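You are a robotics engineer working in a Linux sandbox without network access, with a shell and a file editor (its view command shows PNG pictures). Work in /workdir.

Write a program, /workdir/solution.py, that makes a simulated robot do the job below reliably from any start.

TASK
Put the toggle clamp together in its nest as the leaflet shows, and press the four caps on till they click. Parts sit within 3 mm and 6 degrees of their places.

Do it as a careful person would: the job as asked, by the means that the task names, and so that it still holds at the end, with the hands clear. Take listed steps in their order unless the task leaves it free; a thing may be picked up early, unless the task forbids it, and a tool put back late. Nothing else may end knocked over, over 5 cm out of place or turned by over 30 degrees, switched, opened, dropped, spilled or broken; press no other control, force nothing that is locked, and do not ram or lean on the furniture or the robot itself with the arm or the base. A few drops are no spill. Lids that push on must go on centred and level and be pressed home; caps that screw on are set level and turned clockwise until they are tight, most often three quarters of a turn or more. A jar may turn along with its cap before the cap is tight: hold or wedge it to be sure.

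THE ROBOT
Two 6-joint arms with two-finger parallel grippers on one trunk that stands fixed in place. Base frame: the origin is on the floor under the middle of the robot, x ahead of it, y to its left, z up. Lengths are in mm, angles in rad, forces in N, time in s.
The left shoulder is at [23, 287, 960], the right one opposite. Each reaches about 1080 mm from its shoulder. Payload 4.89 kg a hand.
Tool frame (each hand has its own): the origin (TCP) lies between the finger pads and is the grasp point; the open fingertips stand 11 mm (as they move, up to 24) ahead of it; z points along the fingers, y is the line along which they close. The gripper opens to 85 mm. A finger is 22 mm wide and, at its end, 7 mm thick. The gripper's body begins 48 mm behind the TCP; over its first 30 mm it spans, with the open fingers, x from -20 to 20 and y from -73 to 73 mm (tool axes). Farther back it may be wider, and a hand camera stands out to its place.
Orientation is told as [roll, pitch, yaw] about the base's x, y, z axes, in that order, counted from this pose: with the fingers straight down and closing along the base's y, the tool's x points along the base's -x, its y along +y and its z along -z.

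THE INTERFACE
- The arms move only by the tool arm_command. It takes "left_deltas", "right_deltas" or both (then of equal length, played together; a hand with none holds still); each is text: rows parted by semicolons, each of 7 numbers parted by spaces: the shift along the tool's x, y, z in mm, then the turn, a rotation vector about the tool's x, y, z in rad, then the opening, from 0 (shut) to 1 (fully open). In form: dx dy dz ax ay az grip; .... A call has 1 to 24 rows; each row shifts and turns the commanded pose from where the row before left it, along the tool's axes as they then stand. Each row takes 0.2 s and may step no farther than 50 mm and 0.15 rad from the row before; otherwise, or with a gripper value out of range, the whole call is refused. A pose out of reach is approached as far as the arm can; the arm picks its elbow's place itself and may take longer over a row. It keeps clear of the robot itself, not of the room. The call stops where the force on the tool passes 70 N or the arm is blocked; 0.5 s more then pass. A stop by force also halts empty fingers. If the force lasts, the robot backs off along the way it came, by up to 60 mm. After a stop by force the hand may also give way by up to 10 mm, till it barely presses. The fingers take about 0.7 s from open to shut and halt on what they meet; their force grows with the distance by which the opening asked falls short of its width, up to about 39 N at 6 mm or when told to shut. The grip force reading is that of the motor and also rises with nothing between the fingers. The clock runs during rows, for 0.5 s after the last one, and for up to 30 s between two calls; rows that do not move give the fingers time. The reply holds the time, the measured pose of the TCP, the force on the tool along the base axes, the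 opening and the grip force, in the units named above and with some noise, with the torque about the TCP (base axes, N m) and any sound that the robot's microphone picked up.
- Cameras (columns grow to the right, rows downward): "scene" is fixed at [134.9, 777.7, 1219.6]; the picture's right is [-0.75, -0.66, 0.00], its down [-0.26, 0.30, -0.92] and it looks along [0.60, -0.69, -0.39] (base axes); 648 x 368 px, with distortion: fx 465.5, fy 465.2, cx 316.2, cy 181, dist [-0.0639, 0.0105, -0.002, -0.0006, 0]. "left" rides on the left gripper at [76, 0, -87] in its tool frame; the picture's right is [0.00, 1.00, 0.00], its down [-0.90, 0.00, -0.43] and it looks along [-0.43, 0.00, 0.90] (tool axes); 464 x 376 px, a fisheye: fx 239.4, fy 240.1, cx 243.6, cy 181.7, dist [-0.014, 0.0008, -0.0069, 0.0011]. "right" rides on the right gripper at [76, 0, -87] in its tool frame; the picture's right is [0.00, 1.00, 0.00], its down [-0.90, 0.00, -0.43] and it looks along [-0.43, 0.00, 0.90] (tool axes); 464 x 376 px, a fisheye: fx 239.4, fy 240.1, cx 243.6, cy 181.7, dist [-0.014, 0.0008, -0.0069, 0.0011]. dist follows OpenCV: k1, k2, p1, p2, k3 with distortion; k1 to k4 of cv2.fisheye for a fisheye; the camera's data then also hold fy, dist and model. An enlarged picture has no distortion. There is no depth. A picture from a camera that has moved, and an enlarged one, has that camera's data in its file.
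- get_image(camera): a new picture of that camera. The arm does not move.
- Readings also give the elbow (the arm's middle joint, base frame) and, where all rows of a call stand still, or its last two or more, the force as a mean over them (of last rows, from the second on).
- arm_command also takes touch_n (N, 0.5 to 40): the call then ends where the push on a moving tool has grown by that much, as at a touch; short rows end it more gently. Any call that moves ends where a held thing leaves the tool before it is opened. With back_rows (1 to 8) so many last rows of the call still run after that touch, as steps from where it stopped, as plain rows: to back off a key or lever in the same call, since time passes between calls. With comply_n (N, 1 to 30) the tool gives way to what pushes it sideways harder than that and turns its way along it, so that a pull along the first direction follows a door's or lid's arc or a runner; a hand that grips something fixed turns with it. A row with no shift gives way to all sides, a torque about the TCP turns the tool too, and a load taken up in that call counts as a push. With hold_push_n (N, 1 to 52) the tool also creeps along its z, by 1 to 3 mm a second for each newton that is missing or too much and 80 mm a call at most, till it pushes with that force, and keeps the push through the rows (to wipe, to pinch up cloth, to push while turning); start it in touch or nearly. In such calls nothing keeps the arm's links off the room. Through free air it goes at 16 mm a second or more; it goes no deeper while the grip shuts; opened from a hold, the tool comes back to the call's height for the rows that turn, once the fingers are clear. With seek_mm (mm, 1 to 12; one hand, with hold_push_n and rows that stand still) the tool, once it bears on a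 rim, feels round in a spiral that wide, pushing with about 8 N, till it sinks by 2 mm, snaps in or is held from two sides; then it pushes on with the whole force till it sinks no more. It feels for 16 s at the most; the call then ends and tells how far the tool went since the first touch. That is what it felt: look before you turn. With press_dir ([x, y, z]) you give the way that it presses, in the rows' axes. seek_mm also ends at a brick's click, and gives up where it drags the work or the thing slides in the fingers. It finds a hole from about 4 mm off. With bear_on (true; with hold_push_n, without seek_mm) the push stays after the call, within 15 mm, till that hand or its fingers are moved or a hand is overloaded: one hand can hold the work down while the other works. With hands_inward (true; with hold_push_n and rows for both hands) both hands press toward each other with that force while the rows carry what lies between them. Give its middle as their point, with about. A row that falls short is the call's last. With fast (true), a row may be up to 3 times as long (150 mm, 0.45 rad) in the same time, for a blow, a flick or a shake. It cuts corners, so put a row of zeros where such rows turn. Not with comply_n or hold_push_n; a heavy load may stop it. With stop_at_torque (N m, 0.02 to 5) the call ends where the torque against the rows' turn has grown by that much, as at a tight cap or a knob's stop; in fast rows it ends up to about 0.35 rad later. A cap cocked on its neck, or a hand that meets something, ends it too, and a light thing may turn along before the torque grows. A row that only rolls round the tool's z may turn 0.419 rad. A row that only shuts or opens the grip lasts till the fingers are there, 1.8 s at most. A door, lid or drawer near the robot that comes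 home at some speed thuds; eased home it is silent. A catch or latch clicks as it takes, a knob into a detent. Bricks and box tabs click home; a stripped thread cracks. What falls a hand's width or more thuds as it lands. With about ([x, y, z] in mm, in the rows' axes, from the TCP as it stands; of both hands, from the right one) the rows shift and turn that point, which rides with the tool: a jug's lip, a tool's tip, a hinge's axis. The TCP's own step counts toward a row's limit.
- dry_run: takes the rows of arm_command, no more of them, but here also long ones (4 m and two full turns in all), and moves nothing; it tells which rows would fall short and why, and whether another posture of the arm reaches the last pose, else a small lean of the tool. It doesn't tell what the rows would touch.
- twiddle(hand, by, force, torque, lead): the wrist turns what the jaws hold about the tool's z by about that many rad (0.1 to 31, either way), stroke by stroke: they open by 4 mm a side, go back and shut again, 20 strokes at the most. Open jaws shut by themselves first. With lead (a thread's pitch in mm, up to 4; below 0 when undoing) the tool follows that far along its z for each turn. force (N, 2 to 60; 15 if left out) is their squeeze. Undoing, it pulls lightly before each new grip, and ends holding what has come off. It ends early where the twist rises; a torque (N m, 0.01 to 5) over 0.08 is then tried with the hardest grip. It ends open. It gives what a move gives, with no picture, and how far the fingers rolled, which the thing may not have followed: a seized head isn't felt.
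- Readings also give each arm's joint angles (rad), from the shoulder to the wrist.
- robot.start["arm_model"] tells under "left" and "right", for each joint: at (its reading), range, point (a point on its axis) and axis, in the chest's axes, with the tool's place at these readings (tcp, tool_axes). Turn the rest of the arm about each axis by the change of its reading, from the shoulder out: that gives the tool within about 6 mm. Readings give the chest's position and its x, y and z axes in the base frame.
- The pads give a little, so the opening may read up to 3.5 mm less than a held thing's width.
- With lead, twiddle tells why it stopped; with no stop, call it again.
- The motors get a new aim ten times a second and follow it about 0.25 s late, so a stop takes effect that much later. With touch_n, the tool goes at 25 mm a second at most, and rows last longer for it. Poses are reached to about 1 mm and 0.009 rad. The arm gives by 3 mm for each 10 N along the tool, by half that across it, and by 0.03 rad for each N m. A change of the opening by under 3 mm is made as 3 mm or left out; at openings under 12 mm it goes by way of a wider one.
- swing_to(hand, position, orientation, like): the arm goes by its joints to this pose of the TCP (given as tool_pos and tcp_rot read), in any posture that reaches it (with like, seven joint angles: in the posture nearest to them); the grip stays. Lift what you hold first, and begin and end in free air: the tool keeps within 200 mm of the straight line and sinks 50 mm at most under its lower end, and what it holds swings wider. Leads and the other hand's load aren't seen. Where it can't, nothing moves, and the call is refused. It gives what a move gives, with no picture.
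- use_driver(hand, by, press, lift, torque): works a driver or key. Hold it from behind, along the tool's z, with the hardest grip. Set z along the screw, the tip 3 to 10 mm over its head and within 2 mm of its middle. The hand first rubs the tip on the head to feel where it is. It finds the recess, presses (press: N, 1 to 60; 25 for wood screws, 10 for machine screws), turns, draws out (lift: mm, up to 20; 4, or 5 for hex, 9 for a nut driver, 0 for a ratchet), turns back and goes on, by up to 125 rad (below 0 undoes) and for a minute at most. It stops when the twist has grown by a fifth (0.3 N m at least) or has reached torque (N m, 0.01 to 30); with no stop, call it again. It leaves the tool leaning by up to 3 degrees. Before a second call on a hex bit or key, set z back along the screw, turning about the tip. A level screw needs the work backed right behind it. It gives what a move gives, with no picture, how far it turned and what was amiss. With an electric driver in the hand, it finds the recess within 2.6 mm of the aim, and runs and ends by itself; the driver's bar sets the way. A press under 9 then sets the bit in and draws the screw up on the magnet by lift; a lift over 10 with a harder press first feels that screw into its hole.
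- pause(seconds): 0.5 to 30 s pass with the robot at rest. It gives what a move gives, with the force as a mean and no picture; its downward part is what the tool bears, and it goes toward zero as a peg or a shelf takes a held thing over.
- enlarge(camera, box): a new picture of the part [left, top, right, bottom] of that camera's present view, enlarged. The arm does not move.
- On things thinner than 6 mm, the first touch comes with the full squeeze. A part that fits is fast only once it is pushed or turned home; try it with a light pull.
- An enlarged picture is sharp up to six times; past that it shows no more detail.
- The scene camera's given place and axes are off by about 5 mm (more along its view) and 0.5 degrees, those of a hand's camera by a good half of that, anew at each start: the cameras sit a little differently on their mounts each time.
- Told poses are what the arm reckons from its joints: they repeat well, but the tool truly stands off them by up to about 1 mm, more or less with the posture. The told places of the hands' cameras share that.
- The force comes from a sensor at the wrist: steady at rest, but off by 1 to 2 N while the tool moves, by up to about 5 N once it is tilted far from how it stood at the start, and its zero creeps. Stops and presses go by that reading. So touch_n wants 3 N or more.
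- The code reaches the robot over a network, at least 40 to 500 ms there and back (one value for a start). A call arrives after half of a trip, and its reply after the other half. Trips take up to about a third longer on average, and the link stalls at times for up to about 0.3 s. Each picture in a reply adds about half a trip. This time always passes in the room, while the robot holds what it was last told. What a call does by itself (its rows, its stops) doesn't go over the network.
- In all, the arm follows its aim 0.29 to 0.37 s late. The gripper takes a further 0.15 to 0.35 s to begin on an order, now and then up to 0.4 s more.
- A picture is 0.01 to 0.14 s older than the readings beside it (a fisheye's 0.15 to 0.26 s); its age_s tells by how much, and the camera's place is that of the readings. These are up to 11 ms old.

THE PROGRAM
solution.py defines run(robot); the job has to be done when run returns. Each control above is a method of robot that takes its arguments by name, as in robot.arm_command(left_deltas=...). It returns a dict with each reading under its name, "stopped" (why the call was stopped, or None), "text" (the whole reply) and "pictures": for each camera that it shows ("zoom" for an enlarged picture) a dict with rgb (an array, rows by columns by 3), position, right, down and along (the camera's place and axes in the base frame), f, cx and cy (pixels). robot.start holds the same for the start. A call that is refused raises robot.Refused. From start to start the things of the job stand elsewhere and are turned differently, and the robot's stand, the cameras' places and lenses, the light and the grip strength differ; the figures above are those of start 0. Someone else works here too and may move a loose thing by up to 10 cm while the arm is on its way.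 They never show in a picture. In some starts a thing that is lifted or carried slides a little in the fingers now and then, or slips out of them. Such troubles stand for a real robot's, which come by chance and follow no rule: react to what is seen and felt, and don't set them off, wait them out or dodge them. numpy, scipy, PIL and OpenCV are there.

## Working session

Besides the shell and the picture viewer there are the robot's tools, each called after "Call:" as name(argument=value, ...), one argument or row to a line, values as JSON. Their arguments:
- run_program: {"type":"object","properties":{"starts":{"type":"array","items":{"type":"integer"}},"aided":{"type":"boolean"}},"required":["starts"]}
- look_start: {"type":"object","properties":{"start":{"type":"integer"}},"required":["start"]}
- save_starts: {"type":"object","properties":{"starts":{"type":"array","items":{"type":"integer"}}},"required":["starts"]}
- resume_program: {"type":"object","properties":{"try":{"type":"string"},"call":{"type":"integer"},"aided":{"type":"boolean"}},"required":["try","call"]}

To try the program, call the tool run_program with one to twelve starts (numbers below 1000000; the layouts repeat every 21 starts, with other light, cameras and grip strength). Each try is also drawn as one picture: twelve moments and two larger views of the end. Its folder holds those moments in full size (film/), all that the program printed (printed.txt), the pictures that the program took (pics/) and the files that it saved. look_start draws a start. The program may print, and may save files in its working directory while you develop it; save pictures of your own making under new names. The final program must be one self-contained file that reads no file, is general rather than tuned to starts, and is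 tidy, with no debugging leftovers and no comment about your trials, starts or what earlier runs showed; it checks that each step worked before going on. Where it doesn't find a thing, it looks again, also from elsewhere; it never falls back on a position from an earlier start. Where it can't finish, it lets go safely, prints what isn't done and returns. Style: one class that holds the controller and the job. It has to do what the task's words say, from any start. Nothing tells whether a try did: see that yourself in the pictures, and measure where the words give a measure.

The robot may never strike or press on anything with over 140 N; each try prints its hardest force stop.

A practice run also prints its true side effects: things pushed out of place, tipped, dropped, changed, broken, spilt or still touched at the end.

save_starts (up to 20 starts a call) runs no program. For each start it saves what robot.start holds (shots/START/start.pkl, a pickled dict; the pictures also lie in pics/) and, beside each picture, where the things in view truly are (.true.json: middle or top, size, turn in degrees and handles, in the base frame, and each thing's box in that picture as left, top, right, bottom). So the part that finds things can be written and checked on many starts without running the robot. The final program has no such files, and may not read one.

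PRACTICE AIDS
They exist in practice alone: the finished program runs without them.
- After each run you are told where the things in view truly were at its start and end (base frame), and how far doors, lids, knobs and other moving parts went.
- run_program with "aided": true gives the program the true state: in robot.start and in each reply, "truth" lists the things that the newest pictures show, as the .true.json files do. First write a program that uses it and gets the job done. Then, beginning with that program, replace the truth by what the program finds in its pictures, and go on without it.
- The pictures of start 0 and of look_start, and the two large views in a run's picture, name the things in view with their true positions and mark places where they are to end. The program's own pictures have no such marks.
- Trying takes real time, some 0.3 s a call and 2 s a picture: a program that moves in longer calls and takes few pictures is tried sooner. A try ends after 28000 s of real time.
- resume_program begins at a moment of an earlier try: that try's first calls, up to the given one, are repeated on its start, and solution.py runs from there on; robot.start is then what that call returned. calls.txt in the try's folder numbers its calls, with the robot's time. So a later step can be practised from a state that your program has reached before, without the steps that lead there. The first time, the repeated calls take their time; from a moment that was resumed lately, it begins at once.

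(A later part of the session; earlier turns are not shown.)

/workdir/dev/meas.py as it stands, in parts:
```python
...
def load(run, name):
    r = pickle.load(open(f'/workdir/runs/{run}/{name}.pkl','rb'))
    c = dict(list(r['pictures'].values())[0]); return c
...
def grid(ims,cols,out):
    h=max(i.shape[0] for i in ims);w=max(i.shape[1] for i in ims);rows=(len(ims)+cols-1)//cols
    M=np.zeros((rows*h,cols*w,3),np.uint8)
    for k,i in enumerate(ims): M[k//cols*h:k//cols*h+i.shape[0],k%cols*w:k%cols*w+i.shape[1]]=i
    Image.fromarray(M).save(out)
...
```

```bash
cd /workdir && cat dev/base.py && cat dev/meas.py && cat dev/mont.py dev/lst.py
```

```text
import numpy as np, cv2, pickle, time
from scipy.spatial.transform import Rotation as Rot
from PIL import Image
R0 = np.diag([-1., 1., -1.])
def Rz(a): return Rot.from_rotvec([0,0,a]).as_matrix()
def Ry(a): return Rot.from_rotvec([0,a,0]).as_matrix()
def Rx(a): return Rot.from_rotvec([a,0,0]).as_matrix()
def rpy(r): return Rot.from_euler('xyz', r).as_matrix() @ R0
class B:
    def __init__(s, robot):
        s.r = robot; s.last = robot.start
        s.p = {h: np.array(robot.start[h+'_tool_pos']) for h in ('left','right')}
        s.R = {h: rpy(robot.start[h+'_tcp_rot']) for h in ('left','right')}
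        s.g = {h: min(1,robot.start[h+'_gripper_width']/85) for h in ('left','right')}
        s.n = 0
    def sync(s, h):
        s.p[h] = np.array(s.last[h+'_tool_pos']); s.R[h] = rpy(s.last[h+'_tcp_rot'])
    def go(s, h, p=None, R=None, g=None, step=45, **kw):
        p = s.p[h] if p is None else np.array(p, float); R = s.R[h] if R is None else R
        g = s.g[h] if g is None else g
        p0, Ra = s.p[h], s.R[h]
        rv = Rot.from_matrix(Ra.T @ R).as_rotvec()
        n = int(max(1, np.ceil(np.linalg.norm(p-p0)/step), np.ceil(np.linalg.norm(rv)/0.14)))
        rows = []
        for i in range(n):
            Ri = Ra @ Rot.from_rotvec(rv*i/n).as_matrix()
            d = Ri.T @ (p-p0)/n
            rows.append(' '.join('%.4f' % v for v in d) + ' ' + ' '.join('%.6f' % v for v in rv/n) + ' %.4f' % g)
        for i in range(0, n, 24):
            s.last = s.r.arm_command(**{h+'_deltas': ';'.join(rows[i:i+24])}, **kw)
            if s.last['stopped']: break
        s.p[h], s.R[h], s.g[h] = p, R, g
        if s.last['stopped']:
            print('STOP', s.last['stopped']); s.sync(h)
        elif np.linalg.norm(np.array(s.last[h+'_tool_pos'])-p)>4 or np.linalg.norm(Rot.from_matrix(R.T@rpy(s.last[h+'_tcp_rot'])).as_rotvec())>.03:
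            print('SHORT', s.last['text'][-400:]); s.sync(h)
        return s.last
    def save(s, rep, name):
        with open(name+'.pkl', 'wb') as f: pickle.dump(rep, f)
    def pic(s, cam, name):
        rep = s.r.get_image(camera=cam); s.save(rep, name); return rep
    def zoom(s, cam, box, name):
        rep = s.r.enlarge(camera=cam, box=box); rep['state']={k:v for k,v in s.last.items() if k!='pictures'}; s.save(rep, name); return rep
    def err(s,h):
        return np.round(np.r_[np.array(s.last[h+'_tool_pos'])-s.p[h], 1000*Rot.from_matrix(rpy(s.last[h+'_tcp_rot'])@s.R[h].T).as_rotvec()],1)
def project(c, P):
    P = np.atleast_2d(np.array(P, float)) - c['position']
    x, y, z = P @ c['right'], P @ c['down'], P @ c['along']
    if c.get('model') == 'fisheye':
        r = np.hypot(x, y); th = np.arctan2(r, z); k = c['dist']
        td = th*(1+k[0]*th**2+k[1]*th**4+k[2]*th**6+k[3]*th**8); s = td/np.maximum(r,1e-9)
        u, v = x*s, y*s
    else:
        u, v = x/z, y/z
        if 'dist' in c:
            k1,k2,p1,p2,k3 = c['dist']; r2 = u*u+v*v; s = 1+k1*r2+k2*r2**2+k3*r2**3
            u, v = u*s+2*p1*u*v+p2*(r2+2*u*u), v*s+p1*(r2+2*v*v)+2*p2*u*v
    return np.stack([c['cx']+c['f']*u, c['cy']+c.get('fy',c['f'])*v], -1)
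def rays(c, uv):
    uv = np.atleast_2d(np.array(uv, float))
    u = (uv[:,0]-c['cx'])/c['f']; v = (uv[:,1]-c['cy'])/c.get('fy', c['f'])
    if c.get('model') == 'fisheye':
        td = np.hypot(u, v); th = td.copy(); k = c['dist']
        for _ in range(8): th = td/(1+k[0]*th**2+k[1]*th**4+k[2]*th**6+k[3]*th**8)
        s = np.sin(th)/np.maximum(td,1e-9); d = np.stack([u*s, v*s, np.cos(th)], -1)
    else:
        d = np.stack([u, v, np.ones_like(u)], -1)
    return d @ np.array([c['right'], c['down'], c['along']])
def onplane(c, uv, z):
    d = rays(c, uv); return c['position'] + d*((z-c['position'][2])/d[:,2])[:,None]
def ortho(c, centre, z, half, ppm, yaw=0):
    hx, hy = (half, half) if np.isscalar(half) else half
    a, b = np.meshgrid(np.arange(-hx*ppm, hx*ppm)/ppm, -np.arange(-hy*ppm, hy*ppm)/ppm)
    P = np.stack([centre[0]+a*np.cos(yaw)-b*np.sin(yaw), centre[1]+a*np.sin(yaw)+b*np.cos(yaw), np.full(a.shape, float(z))], -1)
    uv = project(c, P.reshape(-1,3)).reshape(a.shape+(2,)).astype(np.float32)
    return cv2.remap(c['rgb'], uv[...,0], uv[...,1], cv2.INTER_CUBIC)
CAMP = np.array([76.,0,-87]); CAMR = np.array([[0,1,0],[-0.9025,0,-0.4307],[-0.4307,0,0.9025]])
def camdata(b, h):
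    c = dict(b.r.start['pictures'][h]); R = rpy(b.last[h+'_tcp_rot']); p = np.array(b.last[h+'_tool_pos'])
    c['position'] = p + R@CAMP; c['right'], c['down'], c['along'] = CAMR @ R.T
    return c
def zoom_at(b, h, P, rad, name):
    c = camdata(b, h); uv = project(c, P)[0]; r = rad/np.linalg.norm(np.array(P)-c['position'])*c['f']
    box = [int(max(0,uv[0]-r)), int(max(0,uv[1]-r)), int(min(464,uv[0]+r)), int(min(376,uv[1]+r))]
    return b.zoom(h, box, name)
def look(b, h, P, dist, yaw=0, off=0., tilt=0.):
    """camera at dist from P; off = angle of sight from the tool's z toward the TCP"""
    R = Rz(yaw)@Ry(tilt)@R0
    d = R@np.array([-np.sin(off),0,np.cos(off)])
    b.go(h, np.array(P)-d*dist-R@CAMP, R)
    b.go(h)
exec(open('/workdir/dev/base.py').read())
from scipy.optimize import least_squares
from scipy.ndimage import map_coordinates, gaussian_filter
def load(run, name):
    r = pickle.load(open(f'/workdir/runs/{run}/{name}.pkl','rb'))
    c = dict(list(r['pictures'].values())[0]); return c
def corrected(c, cal):
    c = dict(c); A = np.array([c['right'], c['down'], c['along']])
    U,_,Vt=np.linalg.svd(A); A=U@Vt
    c['position'] = c['position'] + cal[:3] @ A
    c['right'], c['down'], c['along'] = Rot.from_rotvec(cal[3:6]/200).as_matrix().T @ A
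    if len(cal)>6: c['f']=c['f']*(1+cal[6]/200)
    return c
def circle(c, r, n=32):
    a = np.arange(n)*2*np.pi/n
    return np.array(c)+r*np.stack([np.cos(a), np.sin(a), 0*a],-1), np.stack([-np.sin(a), np.cos(a), 0*a],-1)
def seg(a,b,n=8):
    a,b=np.array(a,float),np.array(b,float); t=(np.arange(n)+.5)/n
    return a+t[:,None]*(b-a), np.tile((b-a)/np.linalg.norm(b-a),(n,1))
def cat(l): return np.concatenate([a for a,b in l]), np.concatenate([b for a,b in l])
def search(c, P, T, rng):
    if 'sm' not in c: c['sm'] = cv2.GaussianBlur(np.sqrt(c['rgb'].astype(np.float32)),(0,0),0.8)
    uv = project(c,P); t = project(c,P+0.1*T)-uv; t/=np.linalg.norm(t,axis=1)[:,None]+1e-9; n=np.stack([-t[:,1],t[:,0]],-1)
    s=np.arange(-rng-1,rng+1.01,0.5)
    prof=0
    for k in (-1.5,0,1.5):
        q=(uv[:,None]+s[None,:,None]*n[:,None]+k*t[:,None]).astype(np.float32)
        prof=prof+cv2.remap(c['sm'],q[...,0],q[...,1],cv2.INTER_LINEAR,borderMode=cv2.BORDER_REPLICATE)/3
    g=np.linalg.norm(prof[:,2:]-prof[:,:-2],axis=2); s=s[1:-1]
    w=g*np.exp(-.5*(s/rng)**2*1.5); i=np.clip(w.argmax(1),1,len(s)-2); j=np.arange(len(P))
    a,b,d=g[j,i-1],g[j,i],g[j,i+1]; off=s[i]+0.5*np.clip(0.5*(a-d)/np.minimum(a-2*b+d,-1e-6),-1,1)
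    ok=(uv>3).all(1)&(uv<460).all(1)&(b>0.25)
    return uv+off[:,None]*n, n, ok*np.minimum(b,1)
def fit(views, fn, x0, sig, rngs=(12,8,5,3,2,2)):
    x=np.array(x0,float); x0=x.copy()
    for rng in rngs:
        tg=[search(*fn(x,v),rng) for v in views]
        def res(x):
            out=[]
            for v,(q,n,w) in zip(views,tg):
                c,P,T=fn(x,v); out.append(w*((project(c,P)-q)*n).sum(1))
            return np.concatenate(out+[0.3*(x-x0)/sig])
        s=least_squares(res,x,loss='cauchy',f_scale=max(.4,rng/4)); x=s.x
    print('median res',np.median(np.abs(s.fun)))
    return x
def draw(c,P,S=2):
    im=cv2.resize(c['rgb'],None,fx=S,fy=S,interpolation=cv2.INTER_CUBIC)
    for u in project(c,P): cv2.circle(im,tuple(np.int32((u+.5)*S*16-8)),16,(0,255,0),-1,cv2.LINE_AA,4)
    return im
def grid(ims,cols,out):
    h=max(i.shape[0] for i in ims);w=max(i.shape[1] for i in ims);rows=(len(ims)+cols-1)//cols
    M=np.zeros((rows*h,cols*w,3),np.uint8)
    for k,i in enumerate(ims): M[k//cols*h:k//cols*h+i.shape[0],k%cols*w:k%cols*w+i.shape[1]]=i
    Image.fromarray(M).save(out)
def gridded(im,half,ppm,step=10):
    im=im.copy(); hx,hy=(half,half) if np.isscalar(half) else half
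    for v in np.arange(-200,201,step):
        x=int((hx+v)*ppm); y=int((hy-v)*ppm)
        o=im.copy(); cv2.line(o,(x,0),(x,im.shape[0]),(0,255,255),1); cv2.line(o,(0,y),(im.shape[1],y),(0,255,255),1); im=cv2.addWeighted(im,.65,o,.35,0)
        cv2.putText(im,str(v),(x+1,12),0,.35,(0,0,0),1); cv2.putText(im,str(v),(1,y-1),0,.35,(0,0,0),1)
    return im
import sys, numpy as np
from PIL import Image
def mont(files, out, cols=3, rot=0, scale=1):
    ims=[Image.open(f).convert('RGB') for f in files]
    if rot: ims=[i.rotate(rot) for i in ims]
    if scale!=1: ims=[i.resize((int(i.width*scale),int(i.height*scale)),Image.LANCZOS) for i in ims]
    w=max(i.width for i in ims);h=max(i.height for i in ims)
    rows=(len(ims)+cols-1)//cols
    M=Image.new('RGB',(w*cols,h*rows))
    for k,i in enumerate(ims): M.paste(i,((k%cols)*w,(k//cols)*h))
    M.save(out)
if __name__=='__main__':
    out,cols,rot,scale=sys.argv[1],int(sys.argv[2]),int(sys.argv[3]),float(sys.argv[4])
    mont(sys.argv[5:],out,cols,rot,scale)
import json,glob,pickle,sys
for s in map(int,sys.argv[1:]):
    seen={}
    for c in ('scene','left','right'):
        for t in json.load(open(f'shots/{s}/pics/000_{c}.true.json'))['things']:
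            seen[(t['name'],tuple(t['centre']))]=t
    d=pickle.load(open(f'shots/{s}/start.pkl','rb'))
    print('start',s,'L',d['left_tool_pos'],d['left_tcp_rot'][2],'R',d['right_tool_pos'],'f',d['pictures']['left']['f'],d['pictures']['right']['f'],d['pictures']['left']['rgb'].shape)
    by={}
    for k,t in sorted(seen.items()):
        by.setdefault(t['name'],[]).append('%d,%d,%d y%d%s'%(*t['centre'],t['yaw'],' t%d'%t['tilt'] if t['tilt'] else '') if t['name'] not in('pivot pin','push cap','bronze bush') else '%d,%d,%d%s'%(*t['centre'],' t%d'%t['tilt'] if t['tilt'] else ''))
    print('   '+' | '.join(n.replace('clamp ','').replace(' base cheek','').split()[-1]+': '+'; '.join(v) for n,v in by.items()))
    for t in seen.values():
        if t['name'] not in ('pivot pin','push cap','bronze bush','clamp arm','clamp handle','clamp spindle','toggle link','lower base cheek','upper base cheek'): print(t)
```

View /workdir/start0/pics/000_scene.png

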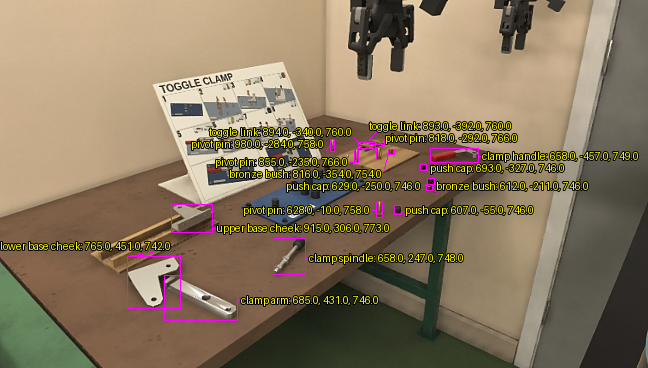

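```bash
cd /workdir && python dev/lst.py 0 1 2 3 4 5 6 7 8 9 10 11 12 13 14 15 16 17 18 19; ls runs/006_start0 runs/005_start0 runs/004_start0 runs/003_start0 | head -150 | tr '\n' ' '; head -c 900 shots/0/pics/000_scene.true.json
```

```text
start 0 L [541.3, 145.5, 1093.3] 0.0 R [513.4, -379.9, 1082.0] f 239.4 239.4 (376, 464, 3)
   bush: 612,-211,746; 816,-354,754 | arm: 685,431,746 y7 | handle: 658,-457,749 y-110 | spindle: 658,247,748 y17 t2 | lower: 765,451,742 y77 t9 | pin: 628,-10,758; 818,-292,766; 855,-235,766; 980,-284,758 | cap: 607,-55,746; 629,-250,746; 693,-327,746 | link: 893,-392,760 y-91; 894,-340,760 y-91 | upper: 915,306,773 y-86
start 1 L [576.0, 239.3, 1000.1] 0.002 R [588.5, -315.1, 1032.5] f 239.4 239.4 (376, 464, 3)
   bush: 601,-52,746; 826,-8,754 | arm: 680,119,746 y94 | handle: 689,-289,749 y-90 | spindle: 705,321,748 y-25 t2 | lower: 909,394,757 y140 t7 | pin: 606,-95,758; 627,-168,758; 826,-80,766; 843,-212,766 | cap: 699,-30,746; 964,-32,746; 1003,-245,746 | link: 877,-368,760 y-95; 881,-316,760 y-95 | upper: 864,254,773 y-97
start 2 L [519.7, 210.7, 1054.1] 0.0 R [694.3, -387.5, 1042.5] f 239.4 239.4 (376, 464, 3)
   bush: 743,-218,747 t90; 842,-170,746 | arm: 610,295,746 y106 | handle: 662,-19,749 y-158 | spindle: 688,359,748 y-6 t2 | lower: 774,300,742 y4 t9 | pin: 660,-406,758; 821,-440,758; 925,-103,758; 932,-46,758 | cap: 659,-140,746; 701,-121,746; 993,-283,746 | link: 893,-380,760 y-90; 893,-328,760 y-90 | upper: 890,281,773 y-88
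start 3 L [552.0, 97.8, 987.3] 0.0 R [559.1, -408.0, 1077.3] f 239.4 239.4 (376, 464, 3)
   bush: 716,-211,746; 799,7,754 | arm: 608,239,746 y-71 | handle: 644,40,749 y-44 | spindle: 677,308,748 y2 t2 | lower: 811,437,756 y152 t7 | pin: 611,-387,758; 849,-93,766; 850,-187,758; 865,-270,766 | cap: 610,-444,746; 656,-316,746; 807,-76,754 | link: 891,-392,760 y-90; 891,-340,760 y-90 | upper: 763,309,773 y-93
start 4 L [560.5, 229.7, 1000.1] 0.0 R [671.7, -403.2, 1042.0] f 239.4 239.4 (376, 464, 3)
   bush: 742,-117,746; 883,43,754 | arm: 742,91,746 y76 | handle: 752,-323,749 y-94 | spindle: 782,246,748 y17 t2 | lower: 827,490,758 y83 | pin: 732,-61,758; 854,-64,766; 864,-373,766; 1046,-437,758 | cap: 713,-167,746; 962,-18,746; 976,-449,746 | link: 943,-380,760 y-90; 943,-328,760 y-90 | upper: 916,328,773 y-79
start 5 L [466.2, -86.6, 985.9] 0.002 R [319.3, -792.1, 1029.8] f 239.4 239.4 (376, 464, 3)
   bush: 562,-431,746; 597,-535,754 | arm: 904,-151,746 y160 | handle: 315,-588,749 y-151 | spindle: 840,-256,748 y-39 t2 | lower: 631,-371,742 y-176 t9 | pin: 237,-868,758; 455,-427,758; 458,-582,758; 508,-718,758 | cap: 475,-491,746; 491,-667,746; 510,-436,746 | link: 375,-871,760 y-128; 407,-830,760 y-128 | upper: 854,-407,773 y-137
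start 6 L [642.9, 169.3, 1068.2] 0.0 R [530.5, -317.4, 1012.2] f 239.4 239.4 (376, 464, 3)
   bush: 926,-195,746 | arm: 757,199,746 y116 | handle: 692,-366,749 y-76 | spindle: 659,167,748 y-17 t2 | lower: 969,325,743 y-147 t13 | pin: 604,-344,758; 684,-123,758; 820,-174,766; 977,-560,758 | cap: 604,-124,746; 612,-237,746; 671,-200,746; 884,-536,746 | link: 893,-480,760 y-90; 893,-428,760 y-90 | upper: 897,193,773 y-81
start 7 L [543.1, 139.3, 1068.4] 0.0 R [520.3, -328.8, 1073.8] f 239.4 239.4 (376, 464, 3)
   bush: 684,-1,746; 806,-12,754 | arm: 751,255,746 y90 | handle: 665,-391,749 y83 | spindle: 676,149,748 y24 t2 | lower: 881,404,759 y129 t5 | pin: 603,-28,758; 677,-220,758; 708,-136,758; 878,-323,766 | cap: 670,-36,746; 947,-127,746; 1001,-411,746 | link: 899,-360,760 y-87; 902,-412,760 y-87 | upper: 893,260,773 y-81
start 8 L [621.6, 179.6, 1082.2] 0.0 R [559.2, -446.5, 1002.1] f 239.4 239.4 (376, 464, 3)
   bush: 791,-371,754 | arm: 779,276,746 y-83 | handle: 640,-437,749 y-91 | spindle: 641,273,748 y-19 t2 | lower: 680,143,742 y-2 t9 | pin: 599,-275,758; 600,-112,758; 662,-296,758; 840,-549,758 | cap: 692,-245,746; 692,-4,746; 840,-97,754; 936,-218,746 | link: 873,-450,760 y-91; 874,-398,760 y-91 | upper: 883,243,773 y-95
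start 9 L [652.4, 246.1, 1020.1] 0.0 R [603.2, -244.7, 1014.5] f 239.4 239.4 (376, 464, 3)
   bush: 656,-77,746; 840,-189,746 | arm: 710,116,746 y41 | handle: 710,-204,749 y-119 | spindle: 776,377,748 y-23 t2 | lower: 1029,397,745 y-121 t13 | pin: 700,-407,758; 741,2,758; 755,-336,758; 898,-46,766 | cap: 842,-279,754; 993,-57,746; 1078,-399,746 | link: 943,-380,760 y-90; 943,-328,760 y-90 | upper: 907,263,773 y-105
start 10 L [606.5, 190.7, 1055.4] -0.002 R [658.8, -416.0, 1012.5] f 239.4 239.4 (376, 464, 3)
   bush: 790,49,754; 833,-61,754 | arm: 621,283,746 y-97 | handle: 784,-542,749 y-169 | spindle: 675,251,748 y-1 t2 | lower: 753,211,742 y85 t9 | pin: 667,-292,758; 701,-141,758; 716,-356,758; 1033,-476,758 | cap: 620,-331,746; 692,-176,746; 917,-55,746 | link: 915,-424,760 y-91; 916,-372,760 y-91 | upper: 884,198,773 y-94
start 11 L [585.0, 212.7, 1039.5] 0.002 R [632.2, -209.4, 1054.2] f 239.4 239.4 (376, 464, 3)
   bush: 636,-183,746 | arm: 648,150,746 y134 | handle: 648,-27,749 y-44 | spindle: 642,324,748 y-25 t2 | lower: 711,504,742 y-9 t9 | pin: 709,-124,758; 749,-108,766; 765,-229,758 | rest: 854,377,752 y-91 | cap: 609,-133,746; 646,-403,746; 824,-59,754; 906,-190,746 | link: 947,-425,760 y-103; 959,-375,760 y-103 | upper: 855,317,773 y-91
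{'name': 'plate rest', 'centre': [854.0, 377.0, 752.0], 'size': [240.0, 100.0, 24.0], 'yaw': -91.0, 'tilt': 0, 'foot_top_z': [740.0, 764.0], 'box': [416, 198, 477, 235]}
start 12 L [549.8, 109.1, 1091.2] 0.0 R [592.6, -465.1, 1047.6] f 239.4 239.4 (376, 464, 3)
   bush: 675,-442,746; 900,3,754 | arm: 660,127,746 y114 | handle: 684,-290,749 y-97 | spindle: 797,250,748 y1 t2 | lower: 779,60,742 y-155 t9 | pin: 761,-368,758; 865,-204,766; 899,-267,758; 996,-173,758 | cap: 815,-486,754; 881,-111,754; 1008,-224,746 | link: 943,-480,760 y-90; 943,-428,760 y-90 | upper: 925,162,773 y-85
start 13 L [576.1, 194.4, 1095.9] 0.0 R [555.9, -383.7, 1034.4] f 239.4 239.4 (376, 464, 3)
   bush: 711,-96,746; 926,27,754 | arm: 764,405,746 y154 | handle: 700,-355,749 y-78 | spindle: 798,237,748 y-16 t2 | lower: 710,61,742 y-102 t9 | pin: 675,-218,758; 718,-512,758; 774,-245,758; 801,-522,758 | cap: 858,-297,754; 894,-217,746; 971,-304,754 | link: 946,-405,760 y-88; 947,-457,760 y-88 | upper: 933,252,773 y-89
start 14 L [555.8, 72.5, 1044.9] 0.0 R [488.3, -365.7, 1039.5] f 239.4 239.4 (376, 464, 3)
   bush: 687,-465,746; 835,-178,754 | arm: 812,217,746 y-88 | handle: 652,-367,749 y177 | spindle: 643,214,748 y18 t2 | lower: 939,345,745 y45 t11 | pin: 651,-309,758; 719,-463,745 t95; 758,-530,758; 931,-261,758 | cap: 618,-56,746; 911,-550,746; 917,-157,746 | link: 887,-420,760 y-88; 888,-472,760 y-88 | upper: 896,177,773 y-92
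start 15 L [637.9, 177.7, 993.6] 0.0 R [572.8, -268.1, 1032.1] f 239.4 239.4 (376, 464, 3)
   bush: 851,49,754 | arm: 760,271,746 y-102 | handle: 683,-396,749 y107 | spindle: 629,304,748 y14 t2 | lower: 970,463,745 y-86 t13 | pin: 689,-192,758; 821,-359,766; 884,-182,745 t95 | cap: 624,46,746; 690,-57,746; 795,-442,746; 845,-172,746 | board: 838,-310,749 y-90 | link: 893,-380,760 y-90; 893,-328,760 y-90 | upper: 895,298,773 y-90
{'name': 'small parts board', 'centre': [838.0, -310.0, 749.0], 'size': [200.0, 170.0, 18.0], 'yaw': -90.0, 'tilt': 0, 'foot_top_z': [740.0, 758.0], 'box': [171, 216, 275, 280]}
start 16 L [644.7, 50.0, 1004.1] 0.0 R [413.7, -378.3, 1091.1] f 239.4 239.4 (376, 464, 3)
   bush: 745,-466,747 t90; 805,-478,747 t90 | arm: 686,408,746 y112 | handle: 687,13,749 y-104 | spindle: 632,167,748 y-26 t2 | lower: 919,363,758 y80 t10 | pin: 656,-104,758; 665,-309,758; 677,-374,758; 970,-474,758 | cap: 630,-483,746; 808,-150,754; 821,49,754 | link: 894,-435,760 y-92; 895,-383,760 y-92 | upper: 890,218,773 y-94
start 17 L [468.1, -75.4, 1069.2] 0.0 R [364.3, -481.8, 1045.1] f 239.4 239.4 (376, 464, 3)
   bush: 596,-614,754; 669,-588,754 | arm: 916,-236,746 y-128 | handle: 341,-603,749 y-126 | spindle: 792,-207,748 y-35 t2 | lower: 801,-521,751 y-18 t9 | pin: 509,-554,758; 641,-565,766; 719,-645,758; 737,-688,758 | cap: 468,-510,746; 534,-458,746; 759,-659,746 | link: 459,-866,760 y-141; 499,-833,760 y-141 | upper: 957,-363,773 y-131
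start 18 L [546.3, 125.6, 1054.5] 0.0 R [578.1, -397.9, 1055.1] f 239.4 239.4 (376, 464, 3)
   bush: 686,-158,746; 713,-219,746 | arm: 656,115,746 y-155 | handle: 662,-331,749 y-165 | spindle: 642,335,748 y8 t2 | lower: 816,492,758 y-161 t11 | pin: 614,-405,758; 838,76,766; 881,-179,758; 948,-105,758 | cap: 644,-151,746; 696,20,746; 917,-296,754 | link: 905,-418,760 y-98; 913,-367,760 y-98 | upper: 867,315,773 y-83
start 19 L [619.0, 150.2, 1078.7] 0.0 R [460.5, -320.9, 1036.2] f 239.4 239.4 (376, 464, 3)
   bush: 1030,-441,746 | arm: 652,62,746 y-145 | handle: 620,-332,749 y-61 | spindle: 677,231,748 y-4 t2 | lower: 752,351,742 y1 t9 | pin: 669,-121,758; 705,-134,758; 706,-185,758; 734,-281,758 | cap: 735,-389,746; 826,-9,754; 869,-468,746; 937,-87,746 | link: 918,-380,760 y-97; 924,-328,760 y-97 | upper: 873,316,773 y-103
runs/003_start0: calls.txt film film.png l1.pkl l2.pkl pics printed.txt solution.py z0.pkl z1.pkl z2.pkl  runs/004_start0: calls.txt film film.png l1.pkl l2.pkl l3.pkl p0.pkl p1.pkl p2.pkl p3.pkl p4.pkl p5.pkl p6.pkl p7.pkl pics printed.txt q0.pkl q1.pkl q2.pkl q3.pkl solution.py  runs/005_start0: arm0.pkl arm1.pkl arm2.pkl board.pkl bush0.pkl bush1.pkl bush2.pkl calls.txt cap0.pkl cap1.pkl cap2.pkl film film.png handle0.pkl handle1.pkl handle2.pkl link0.pkl link1.pkl link2.pkl lower0.pkl lower1.pkl lower2.pkl n0.pkl n1.pkl n2.pkl n3.pkl n4.pkl n5.pkl n6.pkl n7.pkl n8.pkl nall.pkl pics pin0.pkl pin1.pkl pin2.pkl printed.txt rest.pkl solution.py spindle0.pkl spindle1.pkl spindle2.pkl upper0.pkl upper1.pkl upper2.pkl  runs/006_start0: calls.txt f0.pkl f100.pkl f15.pkl f30.pkl f50.pkl f75.pkl fclosed.pkl film film.png g0.pkl g1.pkl g2.pkl g3.pkl n0.pkl n1.pkl n10.pkl n11.pkl n12.pkl n13.pkl n2.pkl n3.pkl n4.pkl n5.pkl n6.pkl n7.pkl n8.pkl n9.pkl pics printed.txt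 solution.py {"time_s": 0.0, "things": [{"name": "pivot pin", "centre": [855.0, -235.0, 766.0], "size": [13.0, 13.0, 37.0], "yaw": -61.0, "tilt": 0, "foot_top_z": [748.0, 785.0], "box": [354, 149, 358, 162]}, {"name": "pivot pin", "centre": [980.0, -284.0, 758.0], "size": [13.0, 13.0, 37.0], "yaw": -113.0, "tilt": 0, "foot_top_z": [740.0, 777.0], "box": [330, 139, 334, 151]}, {"name": "pivot pin", "centre": [818.0, -292.0, 766.0], "size": [13.0, 13.0, 37.0], "yaw": -51.0, "tilt": 0, "foot_top_z": [748.0, 785.0], "box": [376, 147, 381, 159]}, {"name": "pivot pin", "centre": [628.0, -10.0, 758.0], "size": [13.0, 13.0, 37.0], "yaw": 136.0, "tilt": 0, "foot_top_z": [740.0, 777.0], "box": [376, 201, 382, 217]}, {"name": "lower base cheek", "centre": [765.0, 451.0, 742.0], "size": [84.0, 98.0, 19.0], "yaw": 77.0, "tilt": 9, "foot_top_z": [725.0, 759.0], "box": [127, 256, 180, 308]}, {"name": "toggle link",
```

```bash
cd /workdir && python - <<'E'
exec(open('dev/meas.py').read())
names=['nall','board','rest','lower0','upper0','arm0','handle0','spindle0','link0','pin0','bush0','cap0']
ims=[cv2.resize(load('005_start0',n)['rgb'],(350,350),interpolation=cv2.INTER_AREA) for n in names]
grid(ims,4,'/tmp/m.png')
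E
python dev/mont.py /tmp/m2.png 2 0 1 shots/1/pics/000_left.png shots/1/pics/000_right.png
```

```text
(no output)
```

View /tmp/m.png

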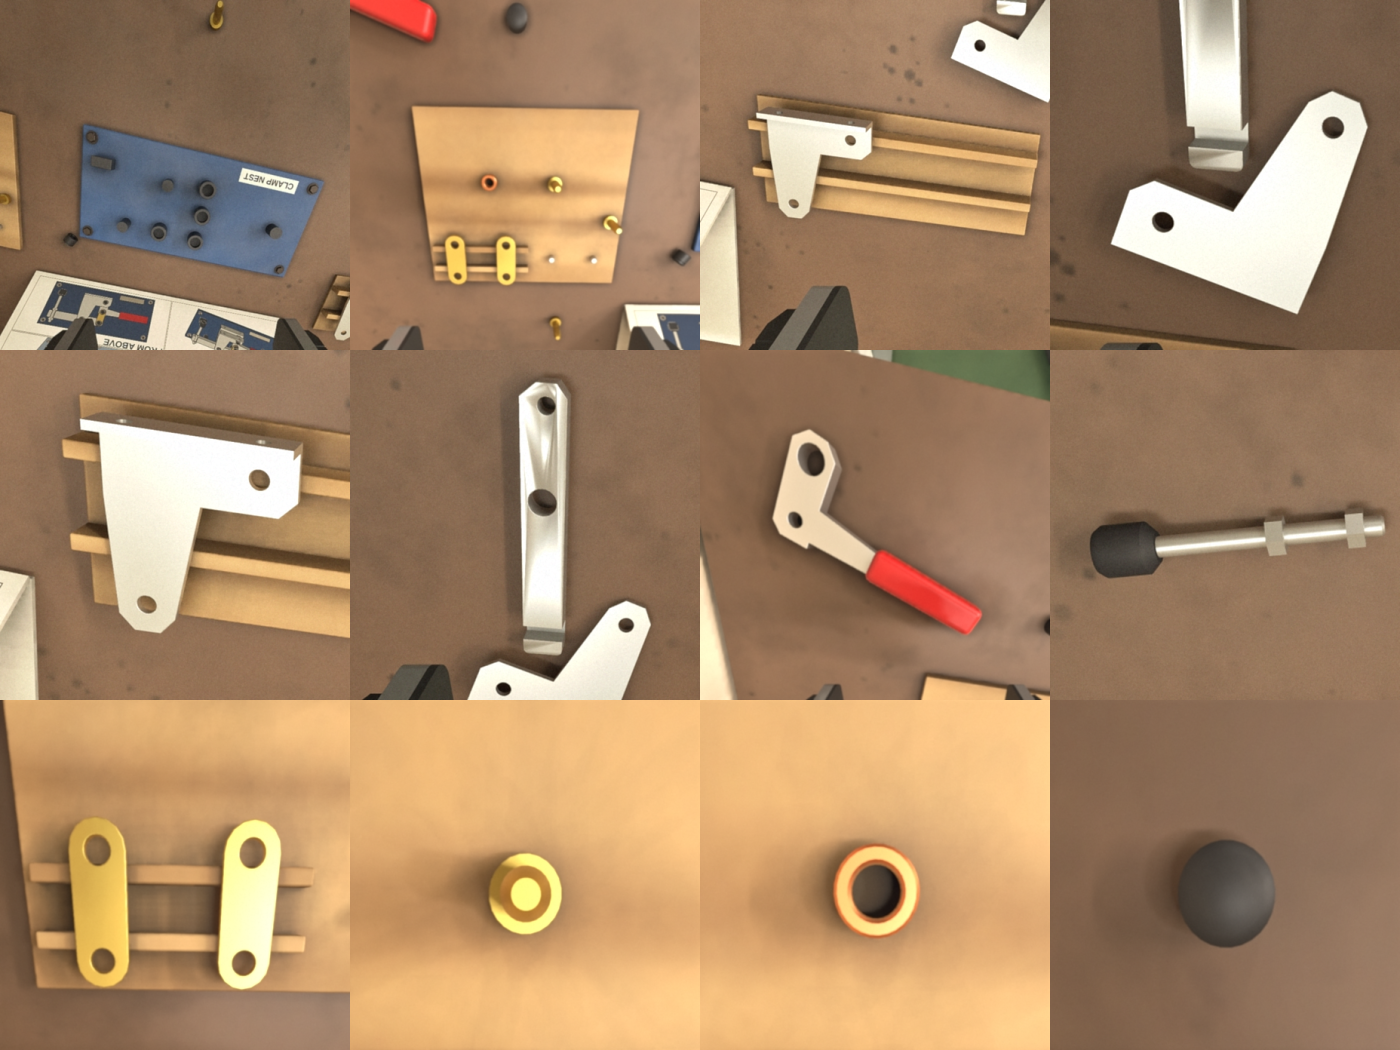

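View /tmp/m2.png

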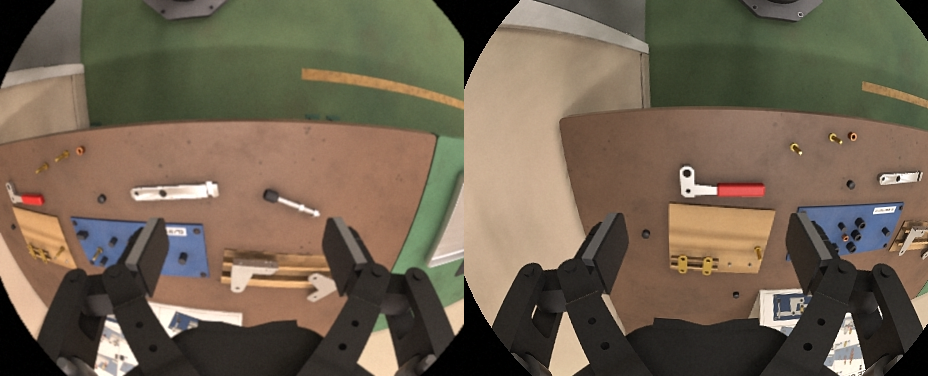

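```bash
cd /workdir && python - <<'E'
import pickle,json
d=pickle.load(open('shots/0/start.pkl','rb'))
print([k for k in d])
print(json.dumps(d['arm_model'],default=str)[:2500])
for c in d['pictures']: print(c,{k:v for k,v in d['pictures'][c].items() if k!='rgb'})
r=pickle.load(open('runs/006_start0/n0.pkl','rb'))
print(r.keys(), {k:v for k,v in r['pictures']['zoom'].items() if k!='rgb'}); print(r['state'])
E
head -30 runs/006_start0/calls.txt | cut -c1-220
```

```text
['stopped', 'text', 't', 'left_tool_pos', 'left_tcp_rot', 'left_wrist_force', 'left_moment', 'left_gripper_width', 'left_finger_force', 'left_joint angles', 'left_elbow', 'right_tool_pos', 'right_tcp_rot', 'right_wrist_force', 'right_moment', 'right_gripper_width', 'right_finger_force', 'right_joint angles', 'right_elbow', 'chest position', 'chest axes', 'pictures', 'arm_model']
{"left": {"at": [0.27367, 0.11414, 0.0, 1.57656, 1.69035, 1.57045, 0.27402], "range": [[-2.96706, 2.96706], [-1.65806, 1.95477], [0.0, 0.0], [0.03491, 2.86234], [-1.15192, 4.76475], [-2.96706, 2.96706], [-3.05433, 3.05433]], "point": [[60.0, 420.0, 0.0], [22.7, 287.1, 0.0], [22.7, 287.1, 0.0], [104.7, 400.2, 422.2], [479.4, 295.0, 375.4], [445.1, 172.7, 375.4], [541.3, 145.7, 275.3]], "axis": [[0.0, 0.0, -1.0], [0.2703, 0.9628, 0.0], [0.0, 0.0, 0.0], [0.2703, 0.9628, 0.0], [-0.2703, -0.9628, 0.0], [0.9628, -0.2703, -0.0003], [0.0004, 0.0002, 1.0]], "slides": [false, false, false, false, false, false, false], "tcp": [541.3, 145.6, 133.3], "tool_axes": [[-1.0, -0.0003, 0.0004], [-0.0003, 1.0, -0.0002], [-0.0004, -0.0002, -1.0]]}, "right": {"at": [-0.21153, -0.12531, 0.0, 1.84394, 1.72072, 1.56957, -0.21258], "range": [[-2.96706, 2.96706], [-1.65806, 1.95477], [0.0, 0.0], [0.03491, 2.86234], [-1.15192, 4.76475], [-2.96706, 2.96706],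 [-3.05433, 3.05433]], "point": [[60.0, -420.0, 0.0], [89.0, -285.1, 0.0], [89.0, -285.1, 0.0], [9.6, -402.0, 421.7], [388.6, -483.4, 363.9], [415.3, -359.3, 363.9], [513.3, -380.2, 264.1]], "axis": [[0.0, 0.0, 1.0], [0.21, 0.9777, 0.0], [0.0, 0.0, 0.0], [0.21, 0.9777, 0.0], [-0.21, -0.9777, 0.0], [-0.9777, 0.21, -0.002], [0.0022, 0.0009, -1.0]], "slides": [false, false, false, false, false, false, false], "tcp": [513.6, -380.0, 122.0], "tool_axes": [[-1.0, -0.001, -0.0022], [-0.001, 1.0, 0.0009], [0.0022, 0.0009, -1.0]]}}
scene {'position': array([ 134.9,  777.7, 1219.6]), 'right': array([-0.7548, -0.656 ,  0.    ]), 'down': array([-0.2578,  0.2966, -0.9196]), 'along': array([ 0.6032, -0.6941, -0.3929]), 'f': 465.5, 'cx': 316.2, 'cy': 181.0, 'fy': 465.2, 'dist': array([-0.0639,  0.0105, -0.002 , -0.0006,  0.    ]), 'model': 'radial', 'age_s': 0.105}
right {'position': array([ 436.7, -380.2, 1168.3]), 'right': array([-4.0e-04,  1.0e+00,  1.9e-03]), 'down': array([ 9.014e-01, -5.000e-04,  4.329e-01]), 'along': array([ 0.4329,  0.0019, -0.9014]), 'f': 239.4, 'cx': 243.6, 'cy': 181.7, 'fy': 240.1, 'dist': array([-0.014 ,  0.0008, -0.0069,  0.0011]), 'model': 'fisheye', 'age_s': 0.2}
left {'position': array([ 464.8,  145.9, 1180.1]), 'right': array([-1.e-04,  1.e+00,  3.e-04]), 'down': array([ 9.025e-01, -1.000e-04,  4.307e-01]), 'along': array([ 4.307e-01,  2.000e-04, -9.025e-01]), 'f': 239.4, 'cx': 243.6, 'cy': 181.7, 'fy': 240.1, 'dist': array([-0.014 ,  0.0008, -0.0069,  0.0011]), 'model': 'fisheye', 'age_s': 0.236}
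dict_keys(['stopped', 'text', '2.22 times; it has an f, cx and cy of its own', 'pictures', 'state']) {'position': array([801. ,  -9.6, 948.1]), 'right': array([-6.e-04,  1.e+00,  4.e-03]), 'down': array([ 0.9004, -0.0012,  0.435 ]), 'along': array([ 0.435 ,  0.0037, -0.9004]), 'f': 531.3, 'cx': 230.6, 'cy': 465.0, 'age_s': 0.19}
{'stopped': None, 'text': "t: 24.5\nleft_tool_pos: [499.8, 450.1, 1090.0]\nleft_tcp_rot: [0.0, 0.0, 0.0]\nleft_wrist_force: [-0.3, -0.1, 0.4]\nleft_mean force: [-0.19, -0.2, 0.38]\nleft_moment: [0.01, -0.06, -0.01]\nleft_gripper_width: 85.3\nleft_finger_force: 0.2\nleft_joint angles: [-0.377, -0.164, 0.0, 1.855, 1.691, 1.571, -0.377]\nleft_elbow: [-2.0, 388.0, 1378.9]\nright_tool_pos: [878.0, -9.1, 862.3]\nright_tcp_rot: [0.004, -0.005, 0.002]\nright_wrist_force: [0.1, -0.8, -0.2]\nright_mean force: [0.54, -0.62, -0.06]\nright_moment: [0.13, 0.02, -0.01]\nright_gripper_width: 85.3\nright_finger_force: 0.1\nright_joint angles: [0.318, 1.384, 0.0, 0.019, 1.408, 1.569, 0.318]\nright_elbow: [455.1, -283.0, 1039.0]\nright joints allow a turn about the tool's z of: [0.0, 0.0]\nchest position: [0.1, 0.1, 960.0]\nchest axes: [[1.0, 0.0, 0.0], [0.0, 1.0, 0.0], [0.0, 0.0, 1.0]]", 't': 24.5, 'left_tool_pos': [499.8, 450.1, 1090.0], 'left_tcp_rot': [0.0, 0.0, 0.0], 'left_wrist_force': [-0.3, -0.1, 0.4], 'left_mean force': [-0.19, -0.2, 0.38], 'left_moment': [0.01, -0.06, -0.01], 'left_gripper_width': 85.3, 'left_finger_force': 0.2, 'left_joint angles': [-0.377, -0.164, 0.0, 1.855, 1.691, 1.571, -0.377], 'left_elbow': [-2.0, 388.0, 1378.9], 'right_tool_pos': [878.0, -9.1, 862.3], 'right_tcp_rot': [0.004, -0.005, 0.002], 'right_wrist_force': [0.1, -0.8, -0.2], 'right_mean force': [0.54, -0.62, -0.06], 'right_moment': [0.13, 0.02, -0.01], 'right_gripper_width':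 85.3, 'right_finger_force': 0.1, 'right_joint angles': [0.318, 1.384, 0.0, 0.019, 1.408, 1.569, 0.318], 'right_elbow': [455.1, -283.0, 1039.0], "right joints allow a turn about the tool's z of": [0.0, 0.0], 'chest position': [0.1, 0.1, 960.0], 'chest axes': [[1.0, 0.0, 0.0], [0.0, 1.0, 0.0], [0.0, 0.0, 1.0]]}
1 2.1 s arm_command
2 5.6 s arm_command
3 7.5 s arm_command
4 8.4 s arm_command
5 9.3 s arm_command
6 10.3 s arm_command
7 11.2 s arm_command
8 12.1 s arm_command
9 13.1 s arm_command
10 14.0 s arm_command
11 14.9 s arm_command
12 15.9 s arm_command
13 16.8 s arm_command
14 17.8 s arm_command
15 18.7 s arm_command
16 19.6 s arm_command
17 20.6 s arm_command
18 21.6 s arm_command
19 23.4 s arm_command
20 24.5 s arm_command
21 24.5 s enlarge
22 26.3 s arm_command
23 27.2 s arm_command
24 27.3 s enlarge
25 29.1 s arm_command
26 30.0 s arm_command
27 30.1 s enlarge
28 33.0 s arm_command
29 34.0 s arm_command
30 34.0 s enlarge
```

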